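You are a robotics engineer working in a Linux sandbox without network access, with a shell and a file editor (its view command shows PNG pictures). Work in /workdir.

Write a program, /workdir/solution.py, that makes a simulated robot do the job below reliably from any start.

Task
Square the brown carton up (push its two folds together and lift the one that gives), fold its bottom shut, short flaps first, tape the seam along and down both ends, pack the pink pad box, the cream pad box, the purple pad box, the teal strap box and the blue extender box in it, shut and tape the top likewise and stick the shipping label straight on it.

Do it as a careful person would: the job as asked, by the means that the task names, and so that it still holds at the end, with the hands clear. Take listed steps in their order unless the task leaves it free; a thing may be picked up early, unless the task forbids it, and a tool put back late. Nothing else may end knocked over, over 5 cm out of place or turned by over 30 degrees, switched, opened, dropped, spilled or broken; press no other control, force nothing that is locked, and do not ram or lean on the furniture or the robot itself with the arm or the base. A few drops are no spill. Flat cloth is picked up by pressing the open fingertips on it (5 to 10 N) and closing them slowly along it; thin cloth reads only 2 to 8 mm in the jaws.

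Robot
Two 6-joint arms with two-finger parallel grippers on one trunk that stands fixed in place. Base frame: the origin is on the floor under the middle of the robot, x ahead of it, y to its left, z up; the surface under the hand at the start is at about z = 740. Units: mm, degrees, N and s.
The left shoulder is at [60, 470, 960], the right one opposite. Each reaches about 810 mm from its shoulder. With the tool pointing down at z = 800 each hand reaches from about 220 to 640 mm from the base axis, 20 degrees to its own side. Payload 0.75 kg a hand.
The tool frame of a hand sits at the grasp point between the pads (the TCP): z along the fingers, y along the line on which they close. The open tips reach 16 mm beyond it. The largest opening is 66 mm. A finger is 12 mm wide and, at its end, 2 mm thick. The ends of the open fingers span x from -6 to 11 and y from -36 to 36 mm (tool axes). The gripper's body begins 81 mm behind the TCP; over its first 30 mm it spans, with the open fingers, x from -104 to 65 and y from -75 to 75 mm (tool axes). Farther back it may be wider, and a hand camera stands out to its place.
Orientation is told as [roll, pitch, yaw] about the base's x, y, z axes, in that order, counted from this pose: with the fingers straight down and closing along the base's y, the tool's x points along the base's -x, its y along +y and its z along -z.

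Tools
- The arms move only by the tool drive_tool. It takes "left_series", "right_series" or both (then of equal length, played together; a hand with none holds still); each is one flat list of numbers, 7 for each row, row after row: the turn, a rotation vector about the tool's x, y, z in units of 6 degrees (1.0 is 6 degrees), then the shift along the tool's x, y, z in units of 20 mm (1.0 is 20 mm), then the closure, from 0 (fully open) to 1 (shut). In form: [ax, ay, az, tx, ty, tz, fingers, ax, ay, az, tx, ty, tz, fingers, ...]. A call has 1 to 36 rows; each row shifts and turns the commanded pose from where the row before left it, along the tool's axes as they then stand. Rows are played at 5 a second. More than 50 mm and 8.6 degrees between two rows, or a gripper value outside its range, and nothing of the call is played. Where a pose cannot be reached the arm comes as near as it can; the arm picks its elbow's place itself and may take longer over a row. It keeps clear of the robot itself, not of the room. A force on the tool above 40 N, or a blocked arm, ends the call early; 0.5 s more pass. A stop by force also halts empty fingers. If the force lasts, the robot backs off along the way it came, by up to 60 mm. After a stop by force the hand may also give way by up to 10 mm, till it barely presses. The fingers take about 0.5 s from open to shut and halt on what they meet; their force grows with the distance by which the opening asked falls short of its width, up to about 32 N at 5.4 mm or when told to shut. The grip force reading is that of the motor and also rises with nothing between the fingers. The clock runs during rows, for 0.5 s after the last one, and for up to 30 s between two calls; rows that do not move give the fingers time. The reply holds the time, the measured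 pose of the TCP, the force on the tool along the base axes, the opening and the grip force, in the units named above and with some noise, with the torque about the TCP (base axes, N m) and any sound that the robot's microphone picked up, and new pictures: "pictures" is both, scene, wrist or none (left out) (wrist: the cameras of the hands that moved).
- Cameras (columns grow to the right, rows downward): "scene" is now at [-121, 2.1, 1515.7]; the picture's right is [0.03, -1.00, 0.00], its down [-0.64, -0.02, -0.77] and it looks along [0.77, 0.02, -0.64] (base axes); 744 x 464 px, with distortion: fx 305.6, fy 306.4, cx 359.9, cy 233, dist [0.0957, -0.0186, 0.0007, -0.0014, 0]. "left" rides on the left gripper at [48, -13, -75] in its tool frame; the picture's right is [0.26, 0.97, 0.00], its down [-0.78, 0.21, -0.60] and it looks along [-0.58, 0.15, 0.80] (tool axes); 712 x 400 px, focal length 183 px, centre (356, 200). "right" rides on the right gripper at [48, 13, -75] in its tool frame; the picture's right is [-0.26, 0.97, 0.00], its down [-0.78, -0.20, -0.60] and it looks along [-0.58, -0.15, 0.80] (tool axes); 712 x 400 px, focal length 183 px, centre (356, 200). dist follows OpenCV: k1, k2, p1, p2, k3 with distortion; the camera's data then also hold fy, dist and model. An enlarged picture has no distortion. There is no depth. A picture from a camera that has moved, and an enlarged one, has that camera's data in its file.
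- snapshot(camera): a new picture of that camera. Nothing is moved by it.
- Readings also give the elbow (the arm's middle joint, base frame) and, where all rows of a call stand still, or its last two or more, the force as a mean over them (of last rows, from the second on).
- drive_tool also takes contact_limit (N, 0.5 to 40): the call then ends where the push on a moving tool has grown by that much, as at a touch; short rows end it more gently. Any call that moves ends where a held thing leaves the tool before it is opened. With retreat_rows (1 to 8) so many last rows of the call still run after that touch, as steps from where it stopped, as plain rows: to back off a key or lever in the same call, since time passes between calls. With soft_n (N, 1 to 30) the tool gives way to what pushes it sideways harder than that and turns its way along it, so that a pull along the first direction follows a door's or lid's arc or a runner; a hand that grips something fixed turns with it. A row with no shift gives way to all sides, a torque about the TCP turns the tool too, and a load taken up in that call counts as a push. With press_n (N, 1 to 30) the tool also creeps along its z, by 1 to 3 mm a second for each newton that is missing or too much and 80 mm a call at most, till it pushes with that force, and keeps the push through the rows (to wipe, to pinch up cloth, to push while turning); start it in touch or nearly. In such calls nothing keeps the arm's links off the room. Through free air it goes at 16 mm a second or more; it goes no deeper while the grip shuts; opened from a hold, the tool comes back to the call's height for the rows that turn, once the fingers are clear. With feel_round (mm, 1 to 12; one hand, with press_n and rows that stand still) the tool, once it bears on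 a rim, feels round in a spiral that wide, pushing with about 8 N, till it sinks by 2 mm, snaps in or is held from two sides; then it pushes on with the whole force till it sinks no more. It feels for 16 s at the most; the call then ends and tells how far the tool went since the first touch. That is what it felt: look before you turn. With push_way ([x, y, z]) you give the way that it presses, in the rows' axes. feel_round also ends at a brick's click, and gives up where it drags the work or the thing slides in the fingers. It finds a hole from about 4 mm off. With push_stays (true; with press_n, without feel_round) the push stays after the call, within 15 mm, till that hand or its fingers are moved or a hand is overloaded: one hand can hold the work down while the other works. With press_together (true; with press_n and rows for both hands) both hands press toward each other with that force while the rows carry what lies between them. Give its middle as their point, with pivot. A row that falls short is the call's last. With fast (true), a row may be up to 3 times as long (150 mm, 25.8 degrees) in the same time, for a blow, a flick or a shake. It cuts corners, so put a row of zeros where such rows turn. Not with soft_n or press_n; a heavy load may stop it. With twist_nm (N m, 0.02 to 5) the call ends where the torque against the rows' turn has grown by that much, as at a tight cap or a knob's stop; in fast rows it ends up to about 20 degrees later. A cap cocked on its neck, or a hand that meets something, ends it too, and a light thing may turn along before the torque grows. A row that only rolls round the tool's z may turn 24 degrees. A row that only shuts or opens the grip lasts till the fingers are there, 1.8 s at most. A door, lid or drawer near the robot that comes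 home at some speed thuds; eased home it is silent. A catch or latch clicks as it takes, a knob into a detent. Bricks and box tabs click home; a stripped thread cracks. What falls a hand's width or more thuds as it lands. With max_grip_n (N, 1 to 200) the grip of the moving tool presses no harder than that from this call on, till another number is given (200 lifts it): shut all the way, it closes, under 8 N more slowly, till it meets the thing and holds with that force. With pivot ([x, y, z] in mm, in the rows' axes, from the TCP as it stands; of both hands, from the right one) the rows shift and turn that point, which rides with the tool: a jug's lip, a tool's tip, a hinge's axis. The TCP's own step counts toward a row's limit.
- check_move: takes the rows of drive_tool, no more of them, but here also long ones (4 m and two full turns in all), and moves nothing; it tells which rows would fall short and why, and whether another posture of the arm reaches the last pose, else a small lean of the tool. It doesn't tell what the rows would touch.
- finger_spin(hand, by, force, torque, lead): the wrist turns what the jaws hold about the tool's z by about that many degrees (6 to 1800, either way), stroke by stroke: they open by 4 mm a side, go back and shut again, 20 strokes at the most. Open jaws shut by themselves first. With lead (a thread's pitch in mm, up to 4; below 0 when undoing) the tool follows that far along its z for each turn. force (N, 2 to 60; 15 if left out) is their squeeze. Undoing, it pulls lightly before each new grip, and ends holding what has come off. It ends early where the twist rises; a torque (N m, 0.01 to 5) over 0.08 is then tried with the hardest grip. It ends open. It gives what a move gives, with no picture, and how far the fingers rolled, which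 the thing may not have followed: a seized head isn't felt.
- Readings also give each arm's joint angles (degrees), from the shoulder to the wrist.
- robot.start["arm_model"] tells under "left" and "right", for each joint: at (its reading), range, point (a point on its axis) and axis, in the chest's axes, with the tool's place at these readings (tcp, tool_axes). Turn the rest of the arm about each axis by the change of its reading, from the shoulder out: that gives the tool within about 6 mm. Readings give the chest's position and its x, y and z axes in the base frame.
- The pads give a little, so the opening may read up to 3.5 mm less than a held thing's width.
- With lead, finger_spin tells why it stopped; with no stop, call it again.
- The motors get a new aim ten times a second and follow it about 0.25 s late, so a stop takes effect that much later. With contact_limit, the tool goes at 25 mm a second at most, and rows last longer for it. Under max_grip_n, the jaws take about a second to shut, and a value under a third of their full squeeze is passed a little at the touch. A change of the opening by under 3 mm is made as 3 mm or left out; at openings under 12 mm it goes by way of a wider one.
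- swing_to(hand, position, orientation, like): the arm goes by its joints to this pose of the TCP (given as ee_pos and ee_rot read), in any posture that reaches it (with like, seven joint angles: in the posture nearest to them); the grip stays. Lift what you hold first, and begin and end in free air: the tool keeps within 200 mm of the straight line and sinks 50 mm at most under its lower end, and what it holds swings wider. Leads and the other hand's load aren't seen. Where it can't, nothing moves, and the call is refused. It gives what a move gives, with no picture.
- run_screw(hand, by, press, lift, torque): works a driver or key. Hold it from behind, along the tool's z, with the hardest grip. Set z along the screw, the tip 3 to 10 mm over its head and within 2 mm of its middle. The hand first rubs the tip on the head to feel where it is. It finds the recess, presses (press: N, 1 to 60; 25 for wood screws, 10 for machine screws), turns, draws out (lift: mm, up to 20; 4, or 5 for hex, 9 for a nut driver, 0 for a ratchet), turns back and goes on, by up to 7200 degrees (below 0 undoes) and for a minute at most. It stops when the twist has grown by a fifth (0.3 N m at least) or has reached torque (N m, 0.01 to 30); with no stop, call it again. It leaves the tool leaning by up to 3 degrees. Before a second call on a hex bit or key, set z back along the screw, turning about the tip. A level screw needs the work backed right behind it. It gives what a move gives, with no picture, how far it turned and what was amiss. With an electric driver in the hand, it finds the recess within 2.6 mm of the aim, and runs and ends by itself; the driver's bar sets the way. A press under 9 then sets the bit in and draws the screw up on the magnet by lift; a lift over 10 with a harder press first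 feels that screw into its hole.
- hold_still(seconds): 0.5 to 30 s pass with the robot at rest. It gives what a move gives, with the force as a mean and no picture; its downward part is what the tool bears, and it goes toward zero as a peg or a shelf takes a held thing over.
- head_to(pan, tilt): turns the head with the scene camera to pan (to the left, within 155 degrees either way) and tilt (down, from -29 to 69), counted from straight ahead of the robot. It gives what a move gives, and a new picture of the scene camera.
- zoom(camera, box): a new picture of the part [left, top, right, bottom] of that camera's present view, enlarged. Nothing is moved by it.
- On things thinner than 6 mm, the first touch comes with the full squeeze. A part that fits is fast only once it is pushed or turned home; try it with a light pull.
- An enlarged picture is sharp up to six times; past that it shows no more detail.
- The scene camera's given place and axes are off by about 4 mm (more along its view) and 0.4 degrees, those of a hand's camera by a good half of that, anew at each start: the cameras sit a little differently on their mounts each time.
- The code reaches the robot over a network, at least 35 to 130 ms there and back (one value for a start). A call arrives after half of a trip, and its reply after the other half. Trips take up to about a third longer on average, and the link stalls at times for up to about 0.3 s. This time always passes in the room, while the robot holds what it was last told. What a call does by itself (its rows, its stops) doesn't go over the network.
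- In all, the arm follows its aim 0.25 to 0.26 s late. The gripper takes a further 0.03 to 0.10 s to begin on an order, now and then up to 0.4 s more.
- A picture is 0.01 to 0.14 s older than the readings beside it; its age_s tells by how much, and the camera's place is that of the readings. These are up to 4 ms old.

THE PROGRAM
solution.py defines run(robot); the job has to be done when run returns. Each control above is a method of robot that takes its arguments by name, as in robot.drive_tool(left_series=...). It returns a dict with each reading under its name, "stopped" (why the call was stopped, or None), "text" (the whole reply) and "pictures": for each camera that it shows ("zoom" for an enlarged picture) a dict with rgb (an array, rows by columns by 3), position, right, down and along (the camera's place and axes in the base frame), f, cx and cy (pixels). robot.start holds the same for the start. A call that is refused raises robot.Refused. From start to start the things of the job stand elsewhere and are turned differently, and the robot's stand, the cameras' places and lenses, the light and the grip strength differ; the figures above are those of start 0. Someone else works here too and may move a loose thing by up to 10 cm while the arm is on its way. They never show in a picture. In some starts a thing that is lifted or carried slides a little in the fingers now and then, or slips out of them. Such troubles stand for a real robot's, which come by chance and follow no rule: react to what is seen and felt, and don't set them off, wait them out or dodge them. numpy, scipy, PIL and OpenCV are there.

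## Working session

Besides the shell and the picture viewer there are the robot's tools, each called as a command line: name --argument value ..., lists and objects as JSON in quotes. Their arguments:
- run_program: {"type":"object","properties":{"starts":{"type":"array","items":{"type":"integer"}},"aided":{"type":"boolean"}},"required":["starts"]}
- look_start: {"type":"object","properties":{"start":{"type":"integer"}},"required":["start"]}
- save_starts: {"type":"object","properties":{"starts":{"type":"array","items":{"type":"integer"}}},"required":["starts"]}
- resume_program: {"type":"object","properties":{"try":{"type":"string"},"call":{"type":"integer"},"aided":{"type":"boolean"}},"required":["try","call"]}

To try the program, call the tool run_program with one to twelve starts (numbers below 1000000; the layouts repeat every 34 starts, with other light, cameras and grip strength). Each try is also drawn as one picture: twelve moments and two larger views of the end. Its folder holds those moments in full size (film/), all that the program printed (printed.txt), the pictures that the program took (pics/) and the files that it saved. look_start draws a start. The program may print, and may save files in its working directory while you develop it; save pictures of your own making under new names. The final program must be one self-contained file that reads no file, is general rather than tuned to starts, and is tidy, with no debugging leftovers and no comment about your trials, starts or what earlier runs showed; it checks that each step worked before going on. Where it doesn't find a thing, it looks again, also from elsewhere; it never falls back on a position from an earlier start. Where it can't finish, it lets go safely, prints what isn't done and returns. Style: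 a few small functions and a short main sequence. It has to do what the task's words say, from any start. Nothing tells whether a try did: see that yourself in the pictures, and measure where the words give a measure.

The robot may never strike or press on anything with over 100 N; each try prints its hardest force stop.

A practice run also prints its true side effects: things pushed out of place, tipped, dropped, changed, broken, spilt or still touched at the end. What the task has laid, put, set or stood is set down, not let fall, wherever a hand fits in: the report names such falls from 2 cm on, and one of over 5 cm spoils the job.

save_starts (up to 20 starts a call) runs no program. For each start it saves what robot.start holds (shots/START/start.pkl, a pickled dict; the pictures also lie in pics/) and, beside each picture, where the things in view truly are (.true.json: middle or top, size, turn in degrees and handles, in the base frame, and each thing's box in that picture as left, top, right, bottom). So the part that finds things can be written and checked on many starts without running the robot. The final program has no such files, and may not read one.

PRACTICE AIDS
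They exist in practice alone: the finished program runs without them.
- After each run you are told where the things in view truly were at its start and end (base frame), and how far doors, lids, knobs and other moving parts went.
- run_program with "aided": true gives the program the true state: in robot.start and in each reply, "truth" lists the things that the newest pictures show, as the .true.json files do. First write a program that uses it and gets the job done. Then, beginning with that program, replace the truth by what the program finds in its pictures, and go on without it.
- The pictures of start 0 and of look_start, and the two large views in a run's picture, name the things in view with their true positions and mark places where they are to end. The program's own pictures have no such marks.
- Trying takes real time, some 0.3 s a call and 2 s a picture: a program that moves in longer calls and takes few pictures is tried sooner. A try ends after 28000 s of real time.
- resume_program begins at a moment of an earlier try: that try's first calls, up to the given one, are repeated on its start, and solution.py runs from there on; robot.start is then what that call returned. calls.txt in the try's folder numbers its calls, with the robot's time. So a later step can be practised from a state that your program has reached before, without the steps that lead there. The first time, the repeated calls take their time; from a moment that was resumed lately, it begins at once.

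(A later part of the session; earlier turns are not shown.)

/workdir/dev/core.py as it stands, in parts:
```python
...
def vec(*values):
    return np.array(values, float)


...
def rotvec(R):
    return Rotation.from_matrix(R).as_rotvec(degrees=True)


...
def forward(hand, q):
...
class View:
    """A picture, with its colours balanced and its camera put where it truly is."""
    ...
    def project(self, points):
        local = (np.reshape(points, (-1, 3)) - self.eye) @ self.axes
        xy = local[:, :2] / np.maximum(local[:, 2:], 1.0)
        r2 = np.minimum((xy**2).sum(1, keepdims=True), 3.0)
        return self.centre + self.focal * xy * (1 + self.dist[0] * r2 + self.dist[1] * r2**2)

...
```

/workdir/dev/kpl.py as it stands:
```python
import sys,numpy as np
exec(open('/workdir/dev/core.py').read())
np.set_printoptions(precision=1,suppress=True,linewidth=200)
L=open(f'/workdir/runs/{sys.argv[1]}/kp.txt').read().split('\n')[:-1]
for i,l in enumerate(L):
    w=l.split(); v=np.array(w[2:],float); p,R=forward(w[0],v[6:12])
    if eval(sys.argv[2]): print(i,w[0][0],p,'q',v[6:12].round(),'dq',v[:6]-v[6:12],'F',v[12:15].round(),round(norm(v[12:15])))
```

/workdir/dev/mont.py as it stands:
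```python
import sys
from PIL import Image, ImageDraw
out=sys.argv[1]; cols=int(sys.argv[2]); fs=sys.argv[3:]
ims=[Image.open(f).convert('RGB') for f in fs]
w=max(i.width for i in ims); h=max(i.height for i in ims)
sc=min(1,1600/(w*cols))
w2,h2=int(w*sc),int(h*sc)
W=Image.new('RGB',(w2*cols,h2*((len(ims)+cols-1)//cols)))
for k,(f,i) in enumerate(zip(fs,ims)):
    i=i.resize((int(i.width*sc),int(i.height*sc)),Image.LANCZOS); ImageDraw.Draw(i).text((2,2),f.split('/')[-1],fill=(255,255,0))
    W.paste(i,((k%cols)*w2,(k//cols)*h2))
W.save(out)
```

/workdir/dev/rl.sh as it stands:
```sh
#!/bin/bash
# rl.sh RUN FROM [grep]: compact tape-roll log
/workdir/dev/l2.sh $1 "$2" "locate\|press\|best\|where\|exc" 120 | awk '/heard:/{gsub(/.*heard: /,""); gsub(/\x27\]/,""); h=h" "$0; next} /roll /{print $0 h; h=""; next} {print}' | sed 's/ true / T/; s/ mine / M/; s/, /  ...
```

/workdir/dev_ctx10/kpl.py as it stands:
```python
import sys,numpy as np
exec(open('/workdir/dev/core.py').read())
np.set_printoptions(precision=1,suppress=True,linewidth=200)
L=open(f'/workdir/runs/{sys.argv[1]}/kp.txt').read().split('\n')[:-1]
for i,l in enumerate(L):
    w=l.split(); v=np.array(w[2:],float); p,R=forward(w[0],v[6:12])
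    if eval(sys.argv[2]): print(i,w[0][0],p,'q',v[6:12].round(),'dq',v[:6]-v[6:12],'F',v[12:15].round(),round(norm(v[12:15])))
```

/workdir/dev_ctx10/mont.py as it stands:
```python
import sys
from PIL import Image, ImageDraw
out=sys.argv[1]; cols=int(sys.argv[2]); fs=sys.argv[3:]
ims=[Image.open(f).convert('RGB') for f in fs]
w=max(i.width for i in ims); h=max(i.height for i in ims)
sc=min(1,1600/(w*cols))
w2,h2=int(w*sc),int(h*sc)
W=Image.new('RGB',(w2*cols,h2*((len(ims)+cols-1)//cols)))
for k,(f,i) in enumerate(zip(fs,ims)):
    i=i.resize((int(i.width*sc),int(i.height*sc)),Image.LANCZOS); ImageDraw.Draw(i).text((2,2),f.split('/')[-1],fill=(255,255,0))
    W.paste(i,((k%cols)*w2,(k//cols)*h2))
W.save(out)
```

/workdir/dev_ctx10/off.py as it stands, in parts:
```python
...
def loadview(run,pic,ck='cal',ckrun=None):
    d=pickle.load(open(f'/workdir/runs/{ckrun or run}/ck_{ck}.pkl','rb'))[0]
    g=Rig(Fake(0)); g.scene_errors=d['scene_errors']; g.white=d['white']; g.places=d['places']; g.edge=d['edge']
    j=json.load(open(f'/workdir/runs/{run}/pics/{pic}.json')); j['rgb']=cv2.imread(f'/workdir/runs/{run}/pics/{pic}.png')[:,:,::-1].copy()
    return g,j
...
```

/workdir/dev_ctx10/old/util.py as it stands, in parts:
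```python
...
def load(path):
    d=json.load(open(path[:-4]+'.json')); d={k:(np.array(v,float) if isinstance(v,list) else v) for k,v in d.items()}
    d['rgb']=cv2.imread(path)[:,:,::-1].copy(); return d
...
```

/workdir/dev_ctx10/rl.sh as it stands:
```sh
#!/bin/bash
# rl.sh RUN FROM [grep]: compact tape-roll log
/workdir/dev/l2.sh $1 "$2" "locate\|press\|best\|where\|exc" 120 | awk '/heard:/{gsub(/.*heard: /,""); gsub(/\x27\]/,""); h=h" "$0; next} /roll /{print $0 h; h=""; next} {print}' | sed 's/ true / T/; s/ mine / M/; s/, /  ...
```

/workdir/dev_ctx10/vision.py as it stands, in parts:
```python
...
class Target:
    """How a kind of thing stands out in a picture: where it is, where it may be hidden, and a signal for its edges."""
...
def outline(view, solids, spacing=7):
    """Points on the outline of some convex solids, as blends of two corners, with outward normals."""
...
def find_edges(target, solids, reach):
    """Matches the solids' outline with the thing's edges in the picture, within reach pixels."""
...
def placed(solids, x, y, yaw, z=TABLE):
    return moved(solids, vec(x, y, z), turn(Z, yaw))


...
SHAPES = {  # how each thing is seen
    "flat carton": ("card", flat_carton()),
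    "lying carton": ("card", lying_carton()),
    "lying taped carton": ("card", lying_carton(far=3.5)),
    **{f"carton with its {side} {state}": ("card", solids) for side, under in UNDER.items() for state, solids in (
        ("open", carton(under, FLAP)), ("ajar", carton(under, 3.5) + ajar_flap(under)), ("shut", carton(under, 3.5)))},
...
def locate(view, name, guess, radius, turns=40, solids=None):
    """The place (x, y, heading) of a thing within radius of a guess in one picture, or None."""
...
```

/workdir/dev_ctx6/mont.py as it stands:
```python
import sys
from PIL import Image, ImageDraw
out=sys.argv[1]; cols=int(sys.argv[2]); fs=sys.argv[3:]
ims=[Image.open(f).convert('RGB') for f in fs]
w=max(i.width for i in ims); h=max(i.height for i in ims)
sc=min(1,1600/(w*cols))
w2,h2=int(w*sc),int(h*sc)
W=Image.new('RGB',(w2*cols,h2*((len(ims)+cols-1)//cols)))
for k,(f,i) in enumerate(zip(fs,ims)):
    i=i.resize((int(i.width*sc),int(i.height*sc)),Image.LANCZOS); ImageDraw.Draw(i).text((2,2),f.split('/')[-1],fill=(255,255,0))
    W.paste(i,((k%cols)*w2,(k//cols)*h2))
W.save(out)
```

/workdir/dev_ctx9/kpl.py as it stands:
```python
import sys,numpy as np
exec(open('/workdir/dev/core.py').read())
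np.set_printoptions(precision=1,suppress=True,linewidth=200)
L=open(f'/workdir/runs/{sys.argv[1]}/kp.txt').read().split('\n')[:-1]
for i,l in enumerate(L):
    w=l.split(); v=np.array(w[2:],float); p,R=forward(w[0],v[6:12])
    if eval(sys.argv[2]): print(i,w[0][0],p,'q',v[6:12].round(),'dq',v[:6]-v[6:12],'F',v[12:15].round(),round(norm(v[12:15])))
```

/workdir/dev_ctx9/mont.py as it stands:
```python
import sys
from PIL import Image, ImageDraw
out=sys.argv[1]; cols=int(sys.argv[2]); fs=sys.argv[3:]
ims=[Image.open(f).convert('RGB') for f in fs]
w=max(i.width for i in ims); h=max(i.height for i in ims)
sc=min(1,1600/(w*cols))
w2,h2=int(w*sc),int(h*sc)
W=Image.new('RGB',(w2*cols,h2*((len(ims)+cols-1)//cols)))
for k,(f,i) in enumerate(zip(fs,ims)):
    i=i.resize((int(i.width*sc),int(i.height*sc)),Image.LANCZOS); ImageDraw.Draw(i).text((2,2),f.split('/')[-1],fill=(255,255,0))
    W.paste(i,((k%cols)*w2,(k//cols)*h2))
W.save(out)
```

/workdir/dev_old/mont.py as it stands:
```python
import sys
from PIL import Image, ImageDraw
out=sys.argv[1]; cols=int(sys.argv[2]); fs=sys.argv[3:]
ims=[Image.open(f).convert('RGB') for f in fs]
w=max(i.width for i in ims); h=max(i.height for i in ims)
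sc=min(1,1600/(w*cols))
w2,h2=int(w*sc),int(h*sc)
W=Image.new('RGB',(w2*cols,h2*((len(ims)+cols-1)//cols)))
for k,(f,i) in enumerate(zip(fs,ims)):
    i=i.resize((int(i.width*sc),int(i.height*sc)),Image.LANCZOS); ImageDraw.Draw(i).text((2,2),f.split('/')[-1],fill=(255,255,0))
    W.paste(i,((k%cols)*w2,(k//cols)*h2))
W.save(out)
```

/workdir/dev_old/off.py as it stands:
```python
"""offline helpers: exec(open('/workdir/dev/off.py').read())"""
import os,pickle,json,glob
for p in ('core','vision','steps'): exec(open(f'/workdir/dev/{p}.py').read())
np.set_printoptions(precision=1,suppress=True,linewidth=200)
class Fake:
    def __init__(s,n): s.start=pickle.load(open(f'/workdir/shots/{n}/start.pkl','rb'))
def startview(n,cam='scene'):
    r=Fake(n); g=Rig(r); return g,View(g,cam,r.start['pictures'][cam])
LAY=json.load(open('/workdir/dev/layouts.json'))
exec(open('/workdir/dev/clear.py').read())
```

```bash
cd /workdir && dev/rl.sh 075 "lifted" | tail -22; python3 dev/kpl.py 075_start15 "w[0]=='left'" | tail -5; dev/rl.sh 076 "lifted"; python3 dev/kpl.py 076_start21 "w[0]=='left'" | tail -9|head -6; ls runs/076*/pics | tail -8
```

```text
== 075_start15
[206] lifted pivot -2.7 O-err [-1.6 2.9 -1.3] w 21.9 
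[207] grip [-1.9 0.6 -4.5 -0 -3.6 0.3] 0.80
[210] REFUSED swing_to it found no way there; nothing moved
[216] grip [2.7 0.9 0.1 0.3 0.5 -0.2] 0.70
[216] CK gun t=327 C(old) [293 -245 876] -76 tilt 90 back.b=90 back.wall=88 front.b=90 front.t=4 left.b=90 left.wall=9
[217] [152 -34 10] w 21.9 T[144 -6 -45] M[148 2 -37] F 4 C [293 -245] -76
[221] [106 -34 10] w 22.4 T[131 -3 -39] M[124 2 -31] F 18 C [293 -245] -76 rip
[222] [106 -20 10] w 22.8 T[131 -1 -28] M[120 3 -21] F 15 C [293 -245] -76 rip
[223] [106 -6 10] w 22.8 T[131 -0 -13] M[120 3 -5] F 15 C [293 -245] -76 rip
[224] [128 6 10] w 22.1 T[130 5 -5] M[130 5 5] F 12 C [293 -245] -76
[225] [120 22 12] w 22.1 T[121 5 13] M[119 4 24] F 17 C [293 -245] -76
[226] [105 18 12] w 22.1 T[110 6 13] M[107 5 24] F 14 C [293 -245] -76
[227] [103 9 12] w 22 T[109 7 13] M[106 10 23] F 17 C [293 -245] -76 rip
[228] [101 3 12] w 22 T[106 7 13] M[106 10 23] F 22 C [293 -245] -76
[229] [98 -2 12] w 22 T[108 -1 12] M[105 4 22] F 16 C [293 -245] -76
[230] [75 -2 12] w 22 T[89 -4 13] M[85 2 21] F 12 C [293 -245] -76 rip
[231] [50 -2 12] w 22 T[64 -4 13] M[61 3 21] F 12 C [293 -245] -76 rip
[239] ! drive_tool ['stopped in row 2 (left hand): the force on the tool passed its limit at 40 N 
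[239] C(old) [293 -245 876] -76 tilt 90 back.b=90 back.wall=88 front.b=90 left.b=90 left.wall=92 right.b=90
37 l [ 389.4 -179.1 1022. ] q [-53.  52.  44. -76.  42.  89.] dq [ 0.2 -0.4 -1.   0.4  0.3 -0.5] F [-16.  21.   0.] 26
38 l [ 420.9 -110.3  982.7] q [-45.  58.  31. -60.  68.  79.] dq [ 0.2  0.1 -1.8  0.1  0.8 -0.5] F [-22.  21.  -2.] 30
39 l [ 419.5 -109.5  940.9] q [-44.  59.  37. -63.  65.  86.] dq [ 0.1 -0.2 -0.5 -0.3  0.  -0.3] F [ 3. -3.  4.] 6
40 l [ 419.4 -109.9  934.7] q [-44.  59.  38. -64.  64.  87.] dq [ 0.1 -0.1 -0.4 -0.1  0.1 -0.3] F [ 5. -4.  5.] 8
41 l [ 422.9 -104.6  935.2] q [-44.  59.  37. -60.  65.  86.] dq [ 0.1  1.8  0.8  2.9 -0.1  0.9] F [-6.  5. 19.] 20
== 076_start21
[192] lifted pivot -3.5 O-err [-8.1 -4 -4.1] w 21.9 
[193] grip [0.7 0.6 -2.3 -0.3 -4.2 0.6] 0.86
[196] REFUSED swing_to it found no way there; nothing moved
[196] REFUSED swing_to it found no way there; nothing moved
[198] REFUSED swing_to it found no way there; nothing moved
[203] grip [3.7 2.2 0.2 0.2 0.1 -0.6] 0.73
[203] CK gun t=302.2 C(old) [301 -244 876] -76 tilt 90 back.b=90 back.wall=90 front.b=90 left.b=90 left.wall=90 right.
[204] [152 -34 10] w 21.9 T[151 -5 -41] M[150 2 -37] F 4 C [301 -244] -76
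[207] [106 -34 10] w 23 T[134 -5 -37] M[120 3 -33] F 19 C [301 -244] -76 rip
[208] [106 -20 10] w 23 T[136 -3 -25] M[118 3 -22] F 15 C [301 -244] -76
[209] [106 -6 10] w 23.2 T[134 -3 -12] M[115 4 -9] F 15 C [301 -244] -76 rip
[210] [128 6 10] w 22.4 T[138 8 -3] M[128 5 4] F 12 C [301 -244] -76
[211] [120 22 12] w 22.4 T[129 4 15] M[119 2 23] F 17 C [301 -244] -76
[212] [105 18 12] w 22.4 T[114 9 14] M[104 5 21] F 16 C [301 -244] -76
[213] [103 9 12] w 22.2 T[114 10 13] M[104 8 20] F 13 C [301 -244] -76
[214] [101 3 12] w 22.2 T[114 11 13] M[104 9 20] F 15 C [301 -244] -76
[215] [98 -2 12] w 22.2 T[113 7 13] M[104 7 19] F 22 C [301 -244] -76
[216] [75 -2 12] w 22.2 T[92 -4 13] M[83 0 19] F 13 C [301 -244] -76 rip
[217] [50 -2 12] w 22.2 T[66 -3 13] M[58 3 19] F 11 C [301 -244] -76 rip
[225] bears C(old) [301 -244 876] -76 tilt 90 back.b=90 back.wall=90 front.b=90 left.b=90 left.wall=90 right.b=90 L p[
[226] [20 -2 12] w 22.2 T[37 -2 13] M[28 3 18] F 14 C [301 -244] -76 rip
[227] [-7 -2 12] w 22.2 T[7 -5 13] M[0 3 18] F 13 C [301 -244] -76 rip
[228] [-34 -2 12] w 22.2 T[-20 -3 13] M[-27 2 18] F 13 C [301 -244] -76 rip
[229] [-61 -2 12] w 22.2 T[-47 -4 13] M[-53 3 19] F 10 C [301 -244] -76 rip
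[230] [-88 -2 12] w 22.2 T[-71 -3 13] M[-80 4 19] F 13 C [301 -244] -76 rip
[231] [-115 -2 12] w 22.2 T[-100 -3 13] M[-109 3 19] F 13 C [301 -244] -76 rip
[232] [-136 -2 25] w 23 T[-113 -4 13] M[-128 0 14] F 18 C [301 -244] -76
[233] [-154 -4 46] w 22 T[-149 -10 -7] M[-156 -6 -4] F 33 C [301 -244] -76
[236] [-110 -4 46] w 22.4 T[-128 -7 -16] M[-131 1 -10] F 35 C [301 -244] -76 rip
[237] [-110 -18 46] w 22.4 T[-127 -8 -25] M[-131 2 -18] F 11 C [301 -244] -76 rip
[238] [-110 -32 46] w 22.2 T[-129 -5 -32] M[-131 6 -25] F 23 C [301 -244] -76 snap
[239] [-164 -30 36] w 22 T[-158 -6 -31] M[-161 5 -24] F 29 C [301 -244] -76
[240] [-164 70 30] w 22 T[-158 -3 66] M[-161 5 72] F 28 C [301 -244] -76
[241] [168 110 20] w 22 T[171 -5 110] M[169 4 116] F 14 C [301 -244] -76
[243] sounds 2 8 0 2 1
[255] grip [-2.5 -0 -0.8 -0.3 2.1 0.4] 0.78
[260] down pivot -3.2 O-err [-5 -3.4 -3 ] w 21.9 [438 -577 770] yaw 5 tilt 1
38 l [ 441.4 -113.8  940.6] q [-43.  64.  29. -63.  64.  82.] dq [ 0.  -0.7 -0.5 -0.3 -0.2  0. ] F [-10.   9.   3.] 14
39 l [ 446.7 -108.6  939.9] q [-44.  62.  30. -59.  64.  82.] dq [ 0.1  1.9 -0.5  2.4  0.7  0.3] F [ 16. -14.  17.] 28
40 l [ 450.1 -105.8  941.4] q [-44.  62.  27. -52.  65.  80.] dq [ 0.6  2.9  3.3  3.4 -0.1  1.9] F [-18.  16.  26.] 35
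57 l [ 449.1 -109.4  940.6] q [-44.  64.  25. -57.  65.  80.] dq [ 0.1 -0.1  3.9  0.8 -0.8  2. ] F [ 9. -7. 17.] 20
58 l [ 442.4 -115.6  938.9] q [-44.  64.  28. -64.  64.  82.] dq [ 0.1 -1.3  0.1  0.3  0.2  0.5] F [ 20. -18.   4.] 27
59 l [ 435.9 -108.8  991. ] q [-44.  64.  18. -58.  71.  68.] dq [ 0.1 -2.8 -0.7 -0.3  0.1  0.1] F [ 15. -14.  -3.] 21
298_zoom.json
298_zoom.png
313_zoom.json
313_zoom.png
316_right.json
316_right.png
317_zoom.json
317_zoom.png
```

```bash
cd /workdir && cat > dev/x2.py <<'EOF'
exec(open('/workdir/dev/off.py').read())
D=[]
for f in glob.glob('/workdir/runs/07[4-6]*/kp.txt'):
    for l in open(f):
        w=l.split(); v=np.array(w[2:],float)
        if w[1]!='drive_tool' or np.abs(v[:6]-v[6:12]).max()>20: continue
        q=v[6:12]; p,R=forward(w[0],q)
        J=np.array([np.r_[(a[0]-p)/1000,np.radians(rotvec(a[1]@R.T))]/np.radians(.1) for a in (forward(w[0],q+.1*d) for d in np.eye(6))])
        m=[-( (a[0]-100*a[1][:,2])[2]-(p-100*R[:,2])[2])/np.radians(100) for a in (forward(w[0],q+.1*d) for d in np.eye(6))]
        D.append(np.r_[v[:6]-q,-J@v[12:18],m,'75_' in f or '76_' in f,w[0]=='left'])
D=np.array(D); print(len(D))
for i in range(6):
    A=np.c_[np.radians(D[:,i]),D[:,12+i],np.ones(len(D))]; c=np.linalg.lstsq(A,D[:,6+i],rcond=None)[0]; r=D[:,6+i]-A@c
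    print(i+1,np.round(c,2).tolist(),'rms',r.std().round(2),'of',D[:,6+i].std().round(2))
np.set_printoptions(precision=2)
for d in D[(D[:,-1]==1)&(D[:,-2]==1)&(D[:,3]>2)]: print(d[:6],d[6:12])
EOF
python3 dev/x2.py
```

```text
2283
1 [157.67, -0.0, 0.11] rms 1.34 of 1.94
2 [114.46, 8.7, -1.99] rms 2.11 of 3.3
3 [175.15, 0.24, 0.73] rms 2.55 of 3.44
4 [36.67, 0.62, -0.03] rms 0.66 of 0.77
5 [-0.81, 8.8, -0.37] rms 2.06 of 2.08
6 [9.43, 0.0, -0.0] rms 0.13 of 0.19
[ 0.09  1.87 -0.49  2.37  0.69  0.26] [-3.58 11.7   8.58  3.12  4.28  0.3 ]
[ 0.57  2.86  3.27  3.36 -0.1   1.92] [ 4.2  17.2   7.55  4.58 -2.79  0.34]
[ 0.08  1.8   0.8   2.85 -0.14  0.91] [ 1.65 12.25  6.01  3.4  -1.15  0.24]
```

```bash
cd /workdir && cat > dev/x2.py <<'EOF'
exec(open('/workdir/dev/off.py').read())
import sys
for f in sorted(glob.glob('/workdir/runs/%s*/kp.txt'%sys.argv[1])):
    for k,l in enumerate(open(f)):
        w=l.split(); v=np.array(w[2:],float)
        if w[1]!='drive_tool' or np.abs(v[:6]-v[6:12]).max()>20: continue
        q=v[6:12]; p,R=forward(w[0],q); dq=v[:6]-q; F=v[12:15]
        if not eval(sys.argv[2]): continue
        J=np.array([np.r_[(a[0]-p)/1000,np.radians(rotvec(a[1]@R.T))]/np.radians(.1) for a in (forward(w[0],q+.1*d) for d in np.eye(6))])
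        print(f.split('/')[3][4:],k,'q',q.round().astype(int),'dq',dq,'tau',-J@v[12:18],'F',F.round().astype(int),'dz %.0f'%(forward(w[0],v[:6])[0]-p)[2])
EOF
python3 dev/x2.py 074 "w[0]=='left' and -0.75<R[2,2]<-0.1 and F[2]>11 and R[1,2]<-.5 and 840<p[2]<950 and p[0]>330" | sed 's/  */ /g' | head -40
```

```text
start10 152 q [-69 42 76 -66 -16 61] dq [ 0.1 2.5 1. 0.7 0. -1.5] tau [-0.7 11.6 7.8 -0.8 1.5 -0. ] F [ 2 -1 17] dz -37
start10 196 q [-45 66 27 -67 66 85] dq [ 0.1 1.1 2. 1.7 -0.4 1.6] tau [ 2.7 11.1 4.9 2.9 -2.5 0.2] F [-12 12 17] dz -31
start10 257 q [-56 42 102 24 -49 -14] dq [-0.3 0.2 -1. -0.1 -0.3 0.1] tau [-0.2 4.8 -3. -0.6 1.7 0.1] F [-12 24 12] dz 6
start10 573 q [-68 49 80 -34 -23 28] dq [ 0.2 2. 0.4 -0.2 0.8 -0.4] tau [ 0.1 11.9 5.5 -0.4 2.6 0. ] F [-4 8 19] dz -29
start13 150 q [-68 42 74 -71 -15 64] dq [ 0.1 2.6 0.7 -0.7 0.2 -0.5] tau [ 0.9 14.2 7.8 -0.9 1.3 -0.1] F [-4 6 21] dz -38
start13 200 q [-44 67 25 -68 66 83] dq [ 0. 0.7 1.2 1.6 -0.3 1.4] tau [ 2.8 8.8 3.9 2.7 -2.3 0.3] F [-11 9 14] dz -21
start13 268 q [-57 40 105 18 -49 -12] dq [-0.1 0.3 -1. -0.2 -0.1 -0.1] tau [-0.5 5. -3.2 -0.4 1.6 -0.1] F [-12 25 12] dz 4
start13 563 q [-71 49 80 -49 -25 38] dq [ 0.2 2.4 0.4 0.6 0.2 -1.8] tau [ 0.2 12.4 5.4 -0.8 2.6 -0.1] F [-5 10 20] dz -31
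start13 643 q [-44 63 49 -79 59 104] dq [ 0.1 2.3 0.3 1.5 -0.9 1.4] tau [ 2.9 12.6 4.6 2.4 -4.2 0.1] F [-12 12 22] dz -33
start15 170 q [-69 42 74 -67 -14 65] dq [-0.1 2.4 1. -0.8 0.4 -0.5] tau [-1.8 11.5 7.5 -0.8 1.9 -0.2] F [ 3 1 16] dz -38
start21 157 q [-67 42 75 -60 -15 58] dq [ 0. 2.5 1. -0.2 0.3 -0.4] tau [-0.2 13.3 8.5 -0.7 1.9 0.1] F [ 0 1 19] dz -39
start32 150 q [-68 41 75 -72 -16 62] dq [ 0.1 2.5 1. 0. -0. -1.3] tau [ 0.2 13.9 7.9 -0.9 1.4 -0.1] F [-3 6 20] dz -37
start32 579 q [-69 48 81 -49 -26 35] dq [ 0. 2.2 0.2 -0.7 0.7 -0.5] tau [-0.7 13. 6. -0.7 2.9 -0.1] F [-3 9 21] dz -30
start33 130 q [-53 45 94 30 -44 -20] dq [-0.5 0. -1.3 0.2 -0.4 -0.1] tau [-1.4 4.1 -3.8 -0.6 1.4 0. ] F [-13 27 11] dz 10
start33 183 q [-69 42 74 -67 -15 61] dq [ 0.1 2.6 1. -0.9 0.1 -0.2] tau [-0.9 12.8 8.9 -0.9 1.7 -0.1] F [ 3 -3 18] dz -41
start33 229 q [-45 66 28 -67 66 84] dq [ 0.1 1.7 0.7 2.1 -0.1 1.1] tau [ 1.4 11.4 5.7 3.3 -1.2 0.3] F [-5 5 18] dz -30
```

```bash
cd /workdir && python3 dev/mont.py view/a.png 2 runs/076*/pics/298_zoom.png runs/076*/pics/317_zoom.png; python3 -c "
import pickle;s=pickle.load(open('shots/0/start.pkl','rb'));print([j['range'] for j in s['arm_model']['left']['joints']] if 'joints' in s['arm_model']['left'] else s['arm_model']['left'])"
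```

```text
{'at': [41.11, 10.31, 0.0, 86.92, 0.19, 83.41, 40.99], 'range': [[-175.0, 175.0], [-104.0, 70.0], [0.0, 0.0], [2.0, 178.0], [-175.0, 175.0], [-105.0, 126.0], [-175.0, 175.0]], 'point': [[60.0, 470.0, -48.0], [60.0, 470.0, 0.0], [60.0, 470.0, 0.0], [144.6, 396.2, 284.5], [294.1, 265.7, 259.3], [368.8, 200.5, 246.8], [367.7, 201.0, 142.0]], 'axis': [[0.0, 0.0, -1.0], [0.6575, 0.7534, 0.0], [0.0, 0.0, 0.0], [0.6575, 0.7534, 0.0], [-0.7475, 0.6523, 0.1258], [0.6572, 0.7537, -0.0033], [0.0105, -0.0048, 0.9999]], 'slides': [False, False, False, False, False, False, False], 'tcp': [366.8, 201.5, 47.0], 'tool_axes': [[-1.0, 0.0009, 0.0097], [0.0009, 1.0, 0.0048], [-0.0097, 0.0048, -0.9999]]}
```

View /workdir/view/a.png

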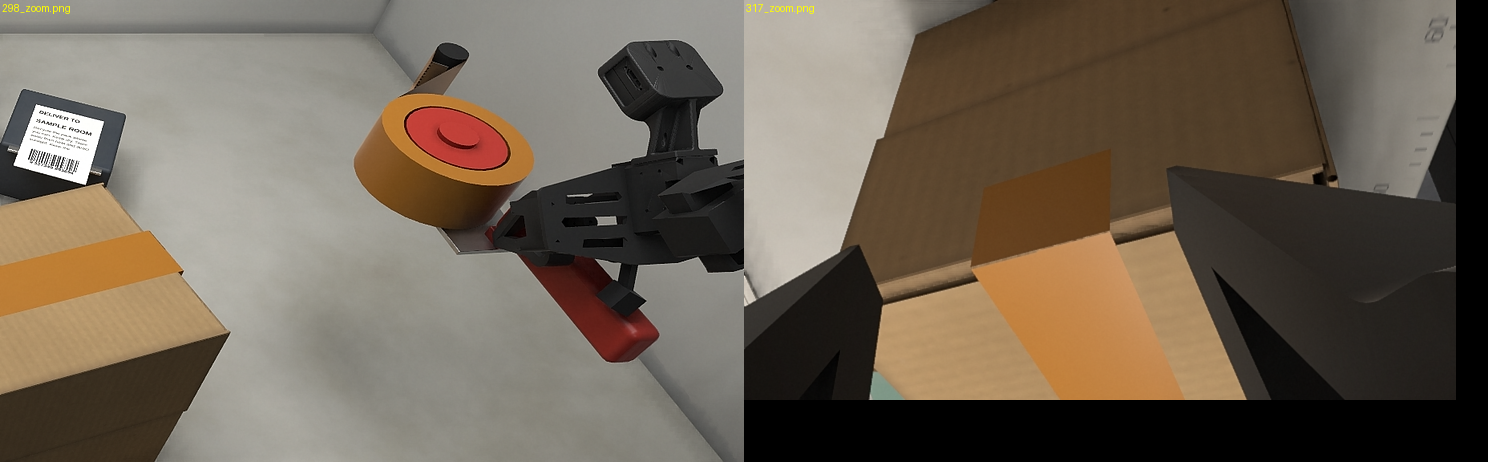

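```bash
cd /workdir && grep -h "locate carton" runs/074*/log.txt | sed 's/^\[[0-9]*\] *locate carton with its //; s/\[.*\]//' | sort | awk '{k=$1" "$2" "$3; s[k]=s[k]" "$5"/"$7} END{for(k in s)print k":"s[k]}' | sed 's/0\././g' | cut -c1-420; grep -n "top shut" runs/074_start32/log.txt | head -3; grep -n "zoom" runs/074_start32/calls.txt | sed -n '/^58/,/^60/p' | head -5; ls runs/074_start32/pics | tail -30 | grep png | tr '\n' ' '
```

```text
bottom open left: .39/.70 .45/.68 .47/.43 .49/.22 .50/.21 .57/.37
top open scene: .56/.89 .58/.79 .58/.90 .58/.92 .60/.61 .60/.79 .60/.80 .60/.84 .61/.60 .62/.63 .62/.83 .63/.58 .63/.64 .63/.84 .64/.79 .64/.89 .65/.52 .66/.15 .66/.16 .66/.33 .66/.34 .66/.85 .68/.95 .69/.88 .70/.94 .71/.95 .73/.87 .73/.96 .74/.96 .78/.99 .80/.91 .84/.93 .86/.92 .89/.98
top open left: .47/.55 .50/.47
top ajar scene: .76/.55 .79/.66 .83/.59
top shut scene: .69/.52 .72/.67 .73/.80 .74/.78 .76/.45 .76/.45 .89/.80
bottom open scene: .55/.16 .55/.17 .55/.28 .55/.28 .55/.29 .55/.29 .64/.43 .64/.43 .64/.43 .64/.44 .65/.22 .65/.24 .66/.44 .66/.44 .67/.29 .67/.29 .73/.91 .74/.87 .77/.87 .77/.87 .77/.91 .78/.88 .79/.95 .79/.98 .80/.96 .80/.97 .80/.97 .80/.97 .81/.88 .83/.93 .84/.90 .84/.92 .85/.90 .85/.93
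bottom ajar scene: .67/.59 .69/.63 .76/.58 .77/.51 .77/.58 .80/.56
bottom shut scene: .62/.53 .70/.60 .73/.50 .75/.52 .77/.57 .79/.49 .82/.78 .83/.80 .87/.83 .89/.93 .90/.76 .92/.90
bottom open right: .20/1.00 .23/.98 .29/.62 .31/.32
234:[626]   locate carton with its top shut scene [ 372.9 -203.3  -72.7] score 0.76 match 0.45
235:[627]   locate carton with its top shut scene [ 373.  -203.1  -72.9] score 0.76 match 0.45
236:[627] FAILED close_top the carton with its top shut was not found C [457.0, -184.0, 792.0] -74.0 tilt 90 back.t=90 back.wall=89 front.t=90 left.b=90 left.t=90 left.wall=91 right.b=90 right.t=90 right.wall=91
583:583 887.2 s zoom
584:584 887.2 s zoom
593:593 899.9 s zoom
613:613 946.1 s zoom
626:626 967.5 s zoom
622_zoom.png 636_zoom.png 637_zoom.png 646_zoom.png 667_zoom.png 680_zoom.png 681_zoom.png 682_scene.png 693_zoom.png 702_zoom.png 704_scene.png 718_zoom.png 727_zoom.png 740_scene.png 754_scene.png 
```

```bash
cd /workdir && cat >> dev/off.py <<'EOF'
def drawfit(view,name,place,out,solids=None):
    t=Target(view,SHAPES[name][0]); S=placed(solids or SHAPES[name][1],*place); im=np.ascontiguousarray(view.rgb[:,:,::-1])
    im[t.layers[...,1]>.5]=im[t.layers[...,1]>.5]//2+(60,0,60)
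    b,n=outline(view,S)
    for p in view.project(b@np.vstack(S)): cv2.circle(im,tuple(int(c) for c in np.round(p)),2,(0,0,255),-1)
    b,n,seen,k=find_edges(t,S,4); m=((view.project(b@np.vstack(S))-seen)*n).sum(1)
    for p,e in zip(view.project(b@np.vstack(S)),m): cv2.circle(im,tuple(int(c) for c in np.round(p)),2,(0,255,0) if abs(e)<2.5 else (0,255,255),-1)
    cv2.imwrite(out,im)
EOF
cat > dev/x2.py <<'EOF'
exec(open('/workdir/dev/off.py').read())
for k,(pic,name,pl) in enumerate((('636_zoom','carton with its top shut',(372.9,-203.3,-72.7)),('622_zoom','carton with its top ajar',(372.9,-203.3,-72.7)))):
    g,j=loadview('074_start32',pic,'blue'); v=View(g,'scene',j); p=locate(v,name,vec(*pl),40,8); drawfit(v,name,pl if p is None else p,f'view/b{k}.png')
EOF
python3 dev/x2.py; python3 dev/mont.py view/a.png 2 view/b0.png view/b1.png
```

```text
  locate carton with its top shut scene [ 381.7 -200.9  -71.7] score 0.29 match 0.46
  locate carton with its top ajar scene [ 380.7 -200.5  -71.4] score 0.58 match 0.75
```

View /workdir/view/a.png

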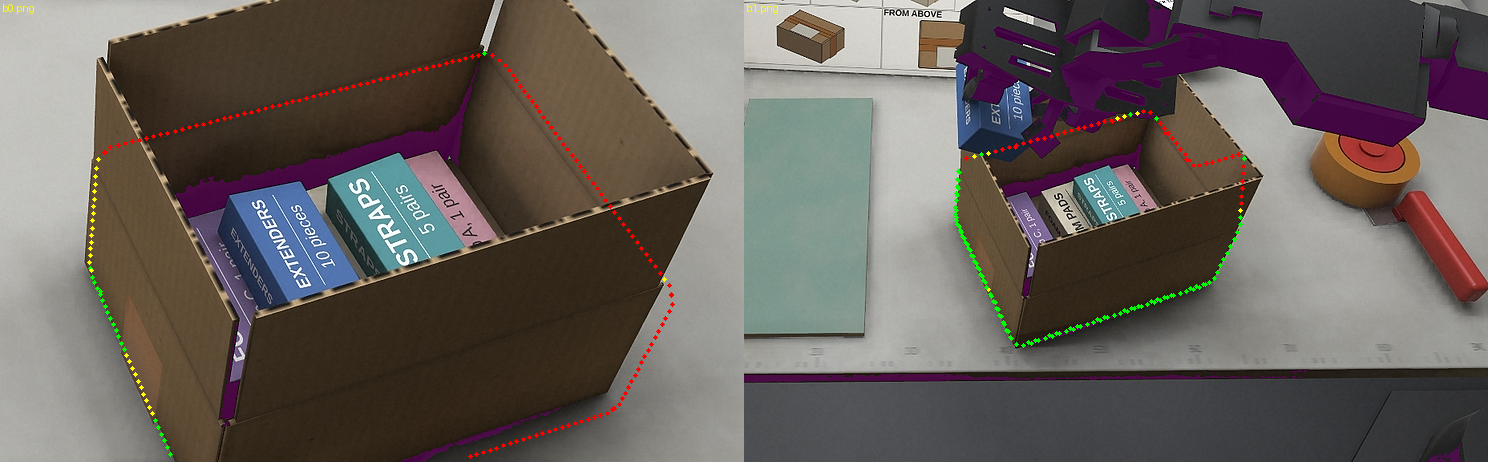

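```bash
cd /workdir && cat > dev/x2.py <<'EOF'
exec(open('/workdir/dev/off.py').read())
for k,(pic,name,pl) in enumerate((('680_zoom','carton with its top shut',(372.9,-203.3,-72.7)),('667_zoom','carton with its top ajar',(372.9,-203.3,-72.7)))):
    g,j=loadview('074_start32',pic,'blue'); v=View(g,'scene',j); p=locate(v,name,vec(*pl),40,8); drawfit(v,name,pl if p is None else p,f'view/b{k}.png')
EOF
python3 dev/x2.py; python3 dev/mont.py view/a.png 2 view/b0.png view/b1.png
```

```text
  locate carton with its top shut scene [ 372.9 -203.1  -72.8] score 0.76 match 0.45
  locate carton with its top ajar scene [ 373.7 -203.5  -72.7] score 0.83 match 0.58
```

View /workdir/view/a.png

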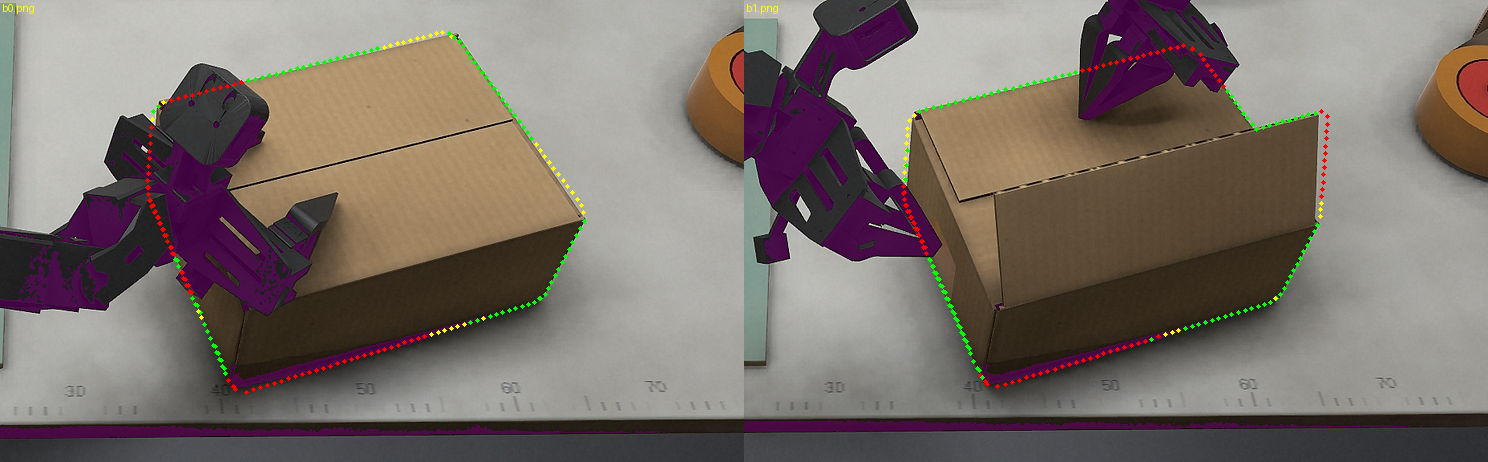

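```bash
cd /workdir && grep -h "locate" runs/07[3-6]*/log.txt | grep -v "carton with" | sed 's/^\[[0-9]*\] *locate //; s/\[.*\]/|/' | awk -F'|' '{split($2,a," "); k=$1; n[k]++; t=a[2]+a[4]; if(!(k in m)||t<m[k]){m[k]=t; s[k]=a[2]"/"a[4]}; if(!(k in ms)||a[2]<ms[k])ms[k]=a[2]; if(!(k in mm)||a[4]<mm[k])mm[k]=a[4]} END{for(k in n)print k, n[k], "worst",s[k],"min",ms[k],mm[k]}' | sort; grep -h "opened\|grip \[" runs/07[4-6]*/log.txt | sed 's/.*opened.*score/O/; s/|.*//; s/.*grip \[.*\]/G/; s/ match /\//' | sort | tr '\n' ' '
```

```text
blue left  4 worst 0.80/1.00 min 0.80 1.00
blue right  3 worst 0.78/1.00 min 0.78 1.00
blue scene  15 worst 0.85/0.78 min 0.80 0.78
cream left  3 worst 0.73/1.00 min 0.73 1.00
cream right  3 worst 0.70/0.90 min 0.70 0.90
cream scene  14 worst 0.91/0.86 min 0.84 0.86
flat carton scene  62 worst 0.69/0.71 min 0.66 0.70
goods board scene  8 worst 0.56/0.71 min 0.56 0.71
label scene  12 worst 0.81/0.83 min 0.80 0.83
lying carton left  2 worst 0.40/0.14 min 0.39 0.14
lying carton right  2 worst 0.12/0.06 min 0.12 0.06
lying carton scene  18 worst 0.28/0.11 min 0.28 0.11
lying taped carton scene  9 worst 0.82/0.59 min 0.80 0.59
pink left  3 worst 0.72/0.80 min 0.72 0.80
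pink right  4 worst 0.93/1.00 min 0.93 1.00
pink scene  15 worst 0.93/0.96 min 0.91 0.96
purple left  3 worst 0.78/1.00 min 0.78 1.00
purple right  4 worst 0.84/0.81 min 0.81 0.81
purple scene  15 worst 0.80/0.83 min 0.80 0.83
stuck label scene  3 worst 0.85/1.00 min 0.85 1.00
tape gun scene  33 worst 0.67/0.74 min 0.67 0.74
teal left  5 worst 0.73/0.73 min 0.64 0.73
teal right  3 worst 0.71/1.00 min 0.71 1.00
teal scene  16 worst 0.73/0.50 min 0.72 0.50
G 0.63 G 0.65 G 0.67 G 0.67 G 0.67 G 0.69 G 0.69 G 0.70 G 0.70 G 0.70 G 0.70 G 0.71 G 0.71 G 0.71 G 0.72 G 0.73 G 0.73 G 0.74 G 0.75 G 0.75 G 0.75 G 0.76 G 0.76 G 0.76 G 0.76 G 0.77 G 0.77 G 0.78 G 0.79 G 0.80 G 0.80 G 0.80 G 0.86 G 0.88 G 0.89 O 0.69/0.39  O 0.70/0.47  O 0.77/0.91  O 0.79/0.96  O 0.80/0.88  O 0.81/0.87  O 0.81/0.94  O 0.82/0.86  O 0.82/0.89  O 0.82/0.90  O 0.83/0.71  O 0.83/0.87  O 0.84/0.95  O 0.85/0.86  O 0.85/0.90  O 0.86/0.92  O 0.87/0.84  O 0.87/0.85  O 0.89/0.88  O 0.89/0.90  O 0.89/0.93  O 0.90/0.90  O 0.92/0.91  O 0.92/0.91  O 0.92/0.91  O 0.92/0.99  [78] FAILED square_up the carton has not opened C [445.0, -120.0, 742.0] -85.0 tilt 0 back.wall=178 left.wall=2 
```

```bash
cd /workdir && grep -h -B1 "at box" runs/07[3-4]*/log.txt | grep -v "^--" | sed 's/^\[[0-9]*\] *//; s/tilt.*//; s/ p\[[^]]*\]//; s/  */ /g' | paste - - | awk '{print}' | cut -c1-170 | awk 'NR%1==0' | grep -v " e\[[^]]* -\?[0-2]\.[0-9 ]*\]"; echo; grep -c "at box" runs/07[3-4]*/log.txt | tr '\n' ' '; grep -B6 -A3 "FAILED pack" runs/074*/log.txt | cut -c14-210 | head -40
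```

```text
seen [334.4 3.9 -20.5] [331.0, 2.0, 759.0] yaw -21.0 	at box R e[ 2.8 5.4 20.4] er[ 1.2 -1.1 0.7] F[-6. -4. 34.] w65.9
seen [305.7 13.2 19.5] [303.0, 14.0, 759.0] yaw 20.0 	at box R e[ 4. 5.3 18.6] er[ 1.5 -1.1 0.4] F[ -7. -15. 29.] w66.0

runs/073_start5/log.txt:0 runs/074_start10/log.txt:11 runs/074_start13/log.txt:11 runs/074_start15/log.txt:0 runs/074_start16/log.txt:0 runs/074_start21/log.txt:0 runs/074_start3/log.txt:0 runs/074_start32/log.txt:11 runs/074_start33/log.txt:0 t10/log.txt-[342]   put [332.0, 2.0, 762.0] yaw -21.0 tilt 0 OLD [689.0, 360.0, 772.0] yaw None tilt None C(old) [471.0, -174.0, 792.0] -72.0 tilt 90 back.b=90 back.wall=89 front.b=90 left.b=90 lef
t10/log.txt-[348]   locate pink scene [332.2   4.1 -20.3] score 0.92 match 0.99
t10/log.txt-[352]   locate pink right [334.4   3.9 -20.5] score 0.95 match 1.00
t10/log.txt-[352]   seen [334.4   3.9 -20.5] [331.0, 2.0, 759.0] yaw -21.0 tilt 0 OLD [689.0, 360.0, 772.0] yaw None tilt None
t10/log.txt-[358]   at box R p[339.5   8.4 797.4] e[ 2.8  5.4 20.4] er[ 1.2 -1.1  0.7] F[-6. -4. 34.] w65.9
t10/log.txt-[359]   ! drive_tool ['stopped in row 1 (right hand): the force on the tool passed its limit at 40 N (the readings are from after the stop); the commanded pose is now the measured one']
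t10/log.txt:[359] FAILED pack a move was cut short: stopped in row 1 (right hand): the force on the tool passed its limit at 40 N (the readings are from after the stop); the commanded pose is now t
t10/log.txt-[359]   where L p[ 219.1  401.1 1099.5] e[-0.9  1.1 -0.5] er[0.1 0.1 0.1] F[2. 1. 1.] w60.5 R p[343.1   7.5 797.5] e[0. 0. 0.] er[0. 0. 0.] F[-2. -4.  4.] w21.6
t10/log.txt-[373]   locate pink scene [370.4  18.2 -13.1] score 0.94 match 1.00
t10/log.txt-[373]   best 14 (array([370.4,  18.2, -13.1]), 20)

t13/log.txt-[432]   at box L p[569.2 200.7 783.9] e[-1.   0.  -1.1] er[0.2 0.1 0.2] F[-2. -1.  4.] w66.0
t13/log.txt-[440]   put [303.0, 13.0, 760.0] yaw 20.0 tilt 0 C(old) [453.0, -174.0, 792.0] -71.0 tilt 90 back.b=90 back.wall=89 front.b=90 left.b=90 left.wall=91 L p[308.2  15.4 776.4] e[ 0.9 -0.5 
t13/log.txt-[446]   locate purple scene [302.5  12.5  19.3] score 0.80 match 0.85
t13/log.txt-[450]   locate purple right [305.7  13.2  19.5] score 0.84 match 0.81
t13/log.txt-[450]   seen [305.7  13.2  19.5] [303.0, 14.0, 759.0] yaw 20.0 tilt 0
t13/log.txt-[453]   at box R p[312.1  19.3 795.7] e[ 4.   5.3 18.6] er[ 1.5 -1.1  0.4] F[ -7. -15.  29.] w66.0
t13/log.txt:[454] FAILED pack the purple box is not in the hand C(old) [453.0, -174.0, 792.0] -71.0 tilt 90 back.b=90 back.wall=89 front.b=90 left.b=90 left.wall=91
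t13/log.txt-[454]   where L p[ 218.7  400.3 1099.5] e[-1.3  0.3 -0.5] er[0.2 0.2 0.2] F[ 4. -3.  2.] w61.4 R p[319.9  18.3 795.2] e[11.8  4.3 18.2] er[ 2.1 -1.2 -0.6] F[-0. -7. 27.] w0.0
t13/log.txt-[464]   locate purple scene [341.   16.4  19.3] score 0.84 match 1.00
t13/log.txt-[464]   best 23 (array([341. ,  16.4,  19.3]), 20)

t32/log.txt-[512]   best 33 (array([330.4,  89.7,  -3.8]), 20)
t32/log.txt-[512]   best 22 [305.   0.   0.]
t32/log.txt-[515]   locate blue left [327.1  89.4  -4.1] score 0.80 match 1.00
t32/log.txt-[515]   seen [327.1  89.4  -4.1] [325.0, 87.0, 764.0] yaw -4.0 tilt 0
t32/log.txt-[520]   at box L p[328.5  89.6 779. ] e[-1.1  0.3 -0. ] er[-0.1 -0.2 -0. ] F[ 1. -3.  6.] w65.9
t32/log.txt-[522]   ! drive_tool ['stopped in row 6 (left hand): the held thing left the tool; the commanded pose is now the measured one']
t32/log.txt:[522] FAILED pack a move was cut short: stopped in row 6 (left hand): the held thing left the tool; the commanded pose is now the measured one C [459.0, -176.0, 792.0] -71.0 tilt 90 fro
t32/log.txt-[522]   where L p[327.6  88.6 831.5] e[0. 0. 0.] er[0. 0. 0.] F[-2.  1. -0.] w0.0 R p[ 219.2 -400.6 1099.8] e[-0.8 -0.6 -0.2] er[-0.1 -0.1 -0.1] F[1. 0. 1.] w54.0
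t32/log.txt-[531]   locate blue scene [332.   91.1  -1.9] score 0.86 match 0.81
t32/log.txt-[531]   best -2 (array([332. ,  91.1,  -1.9]), 20)
```

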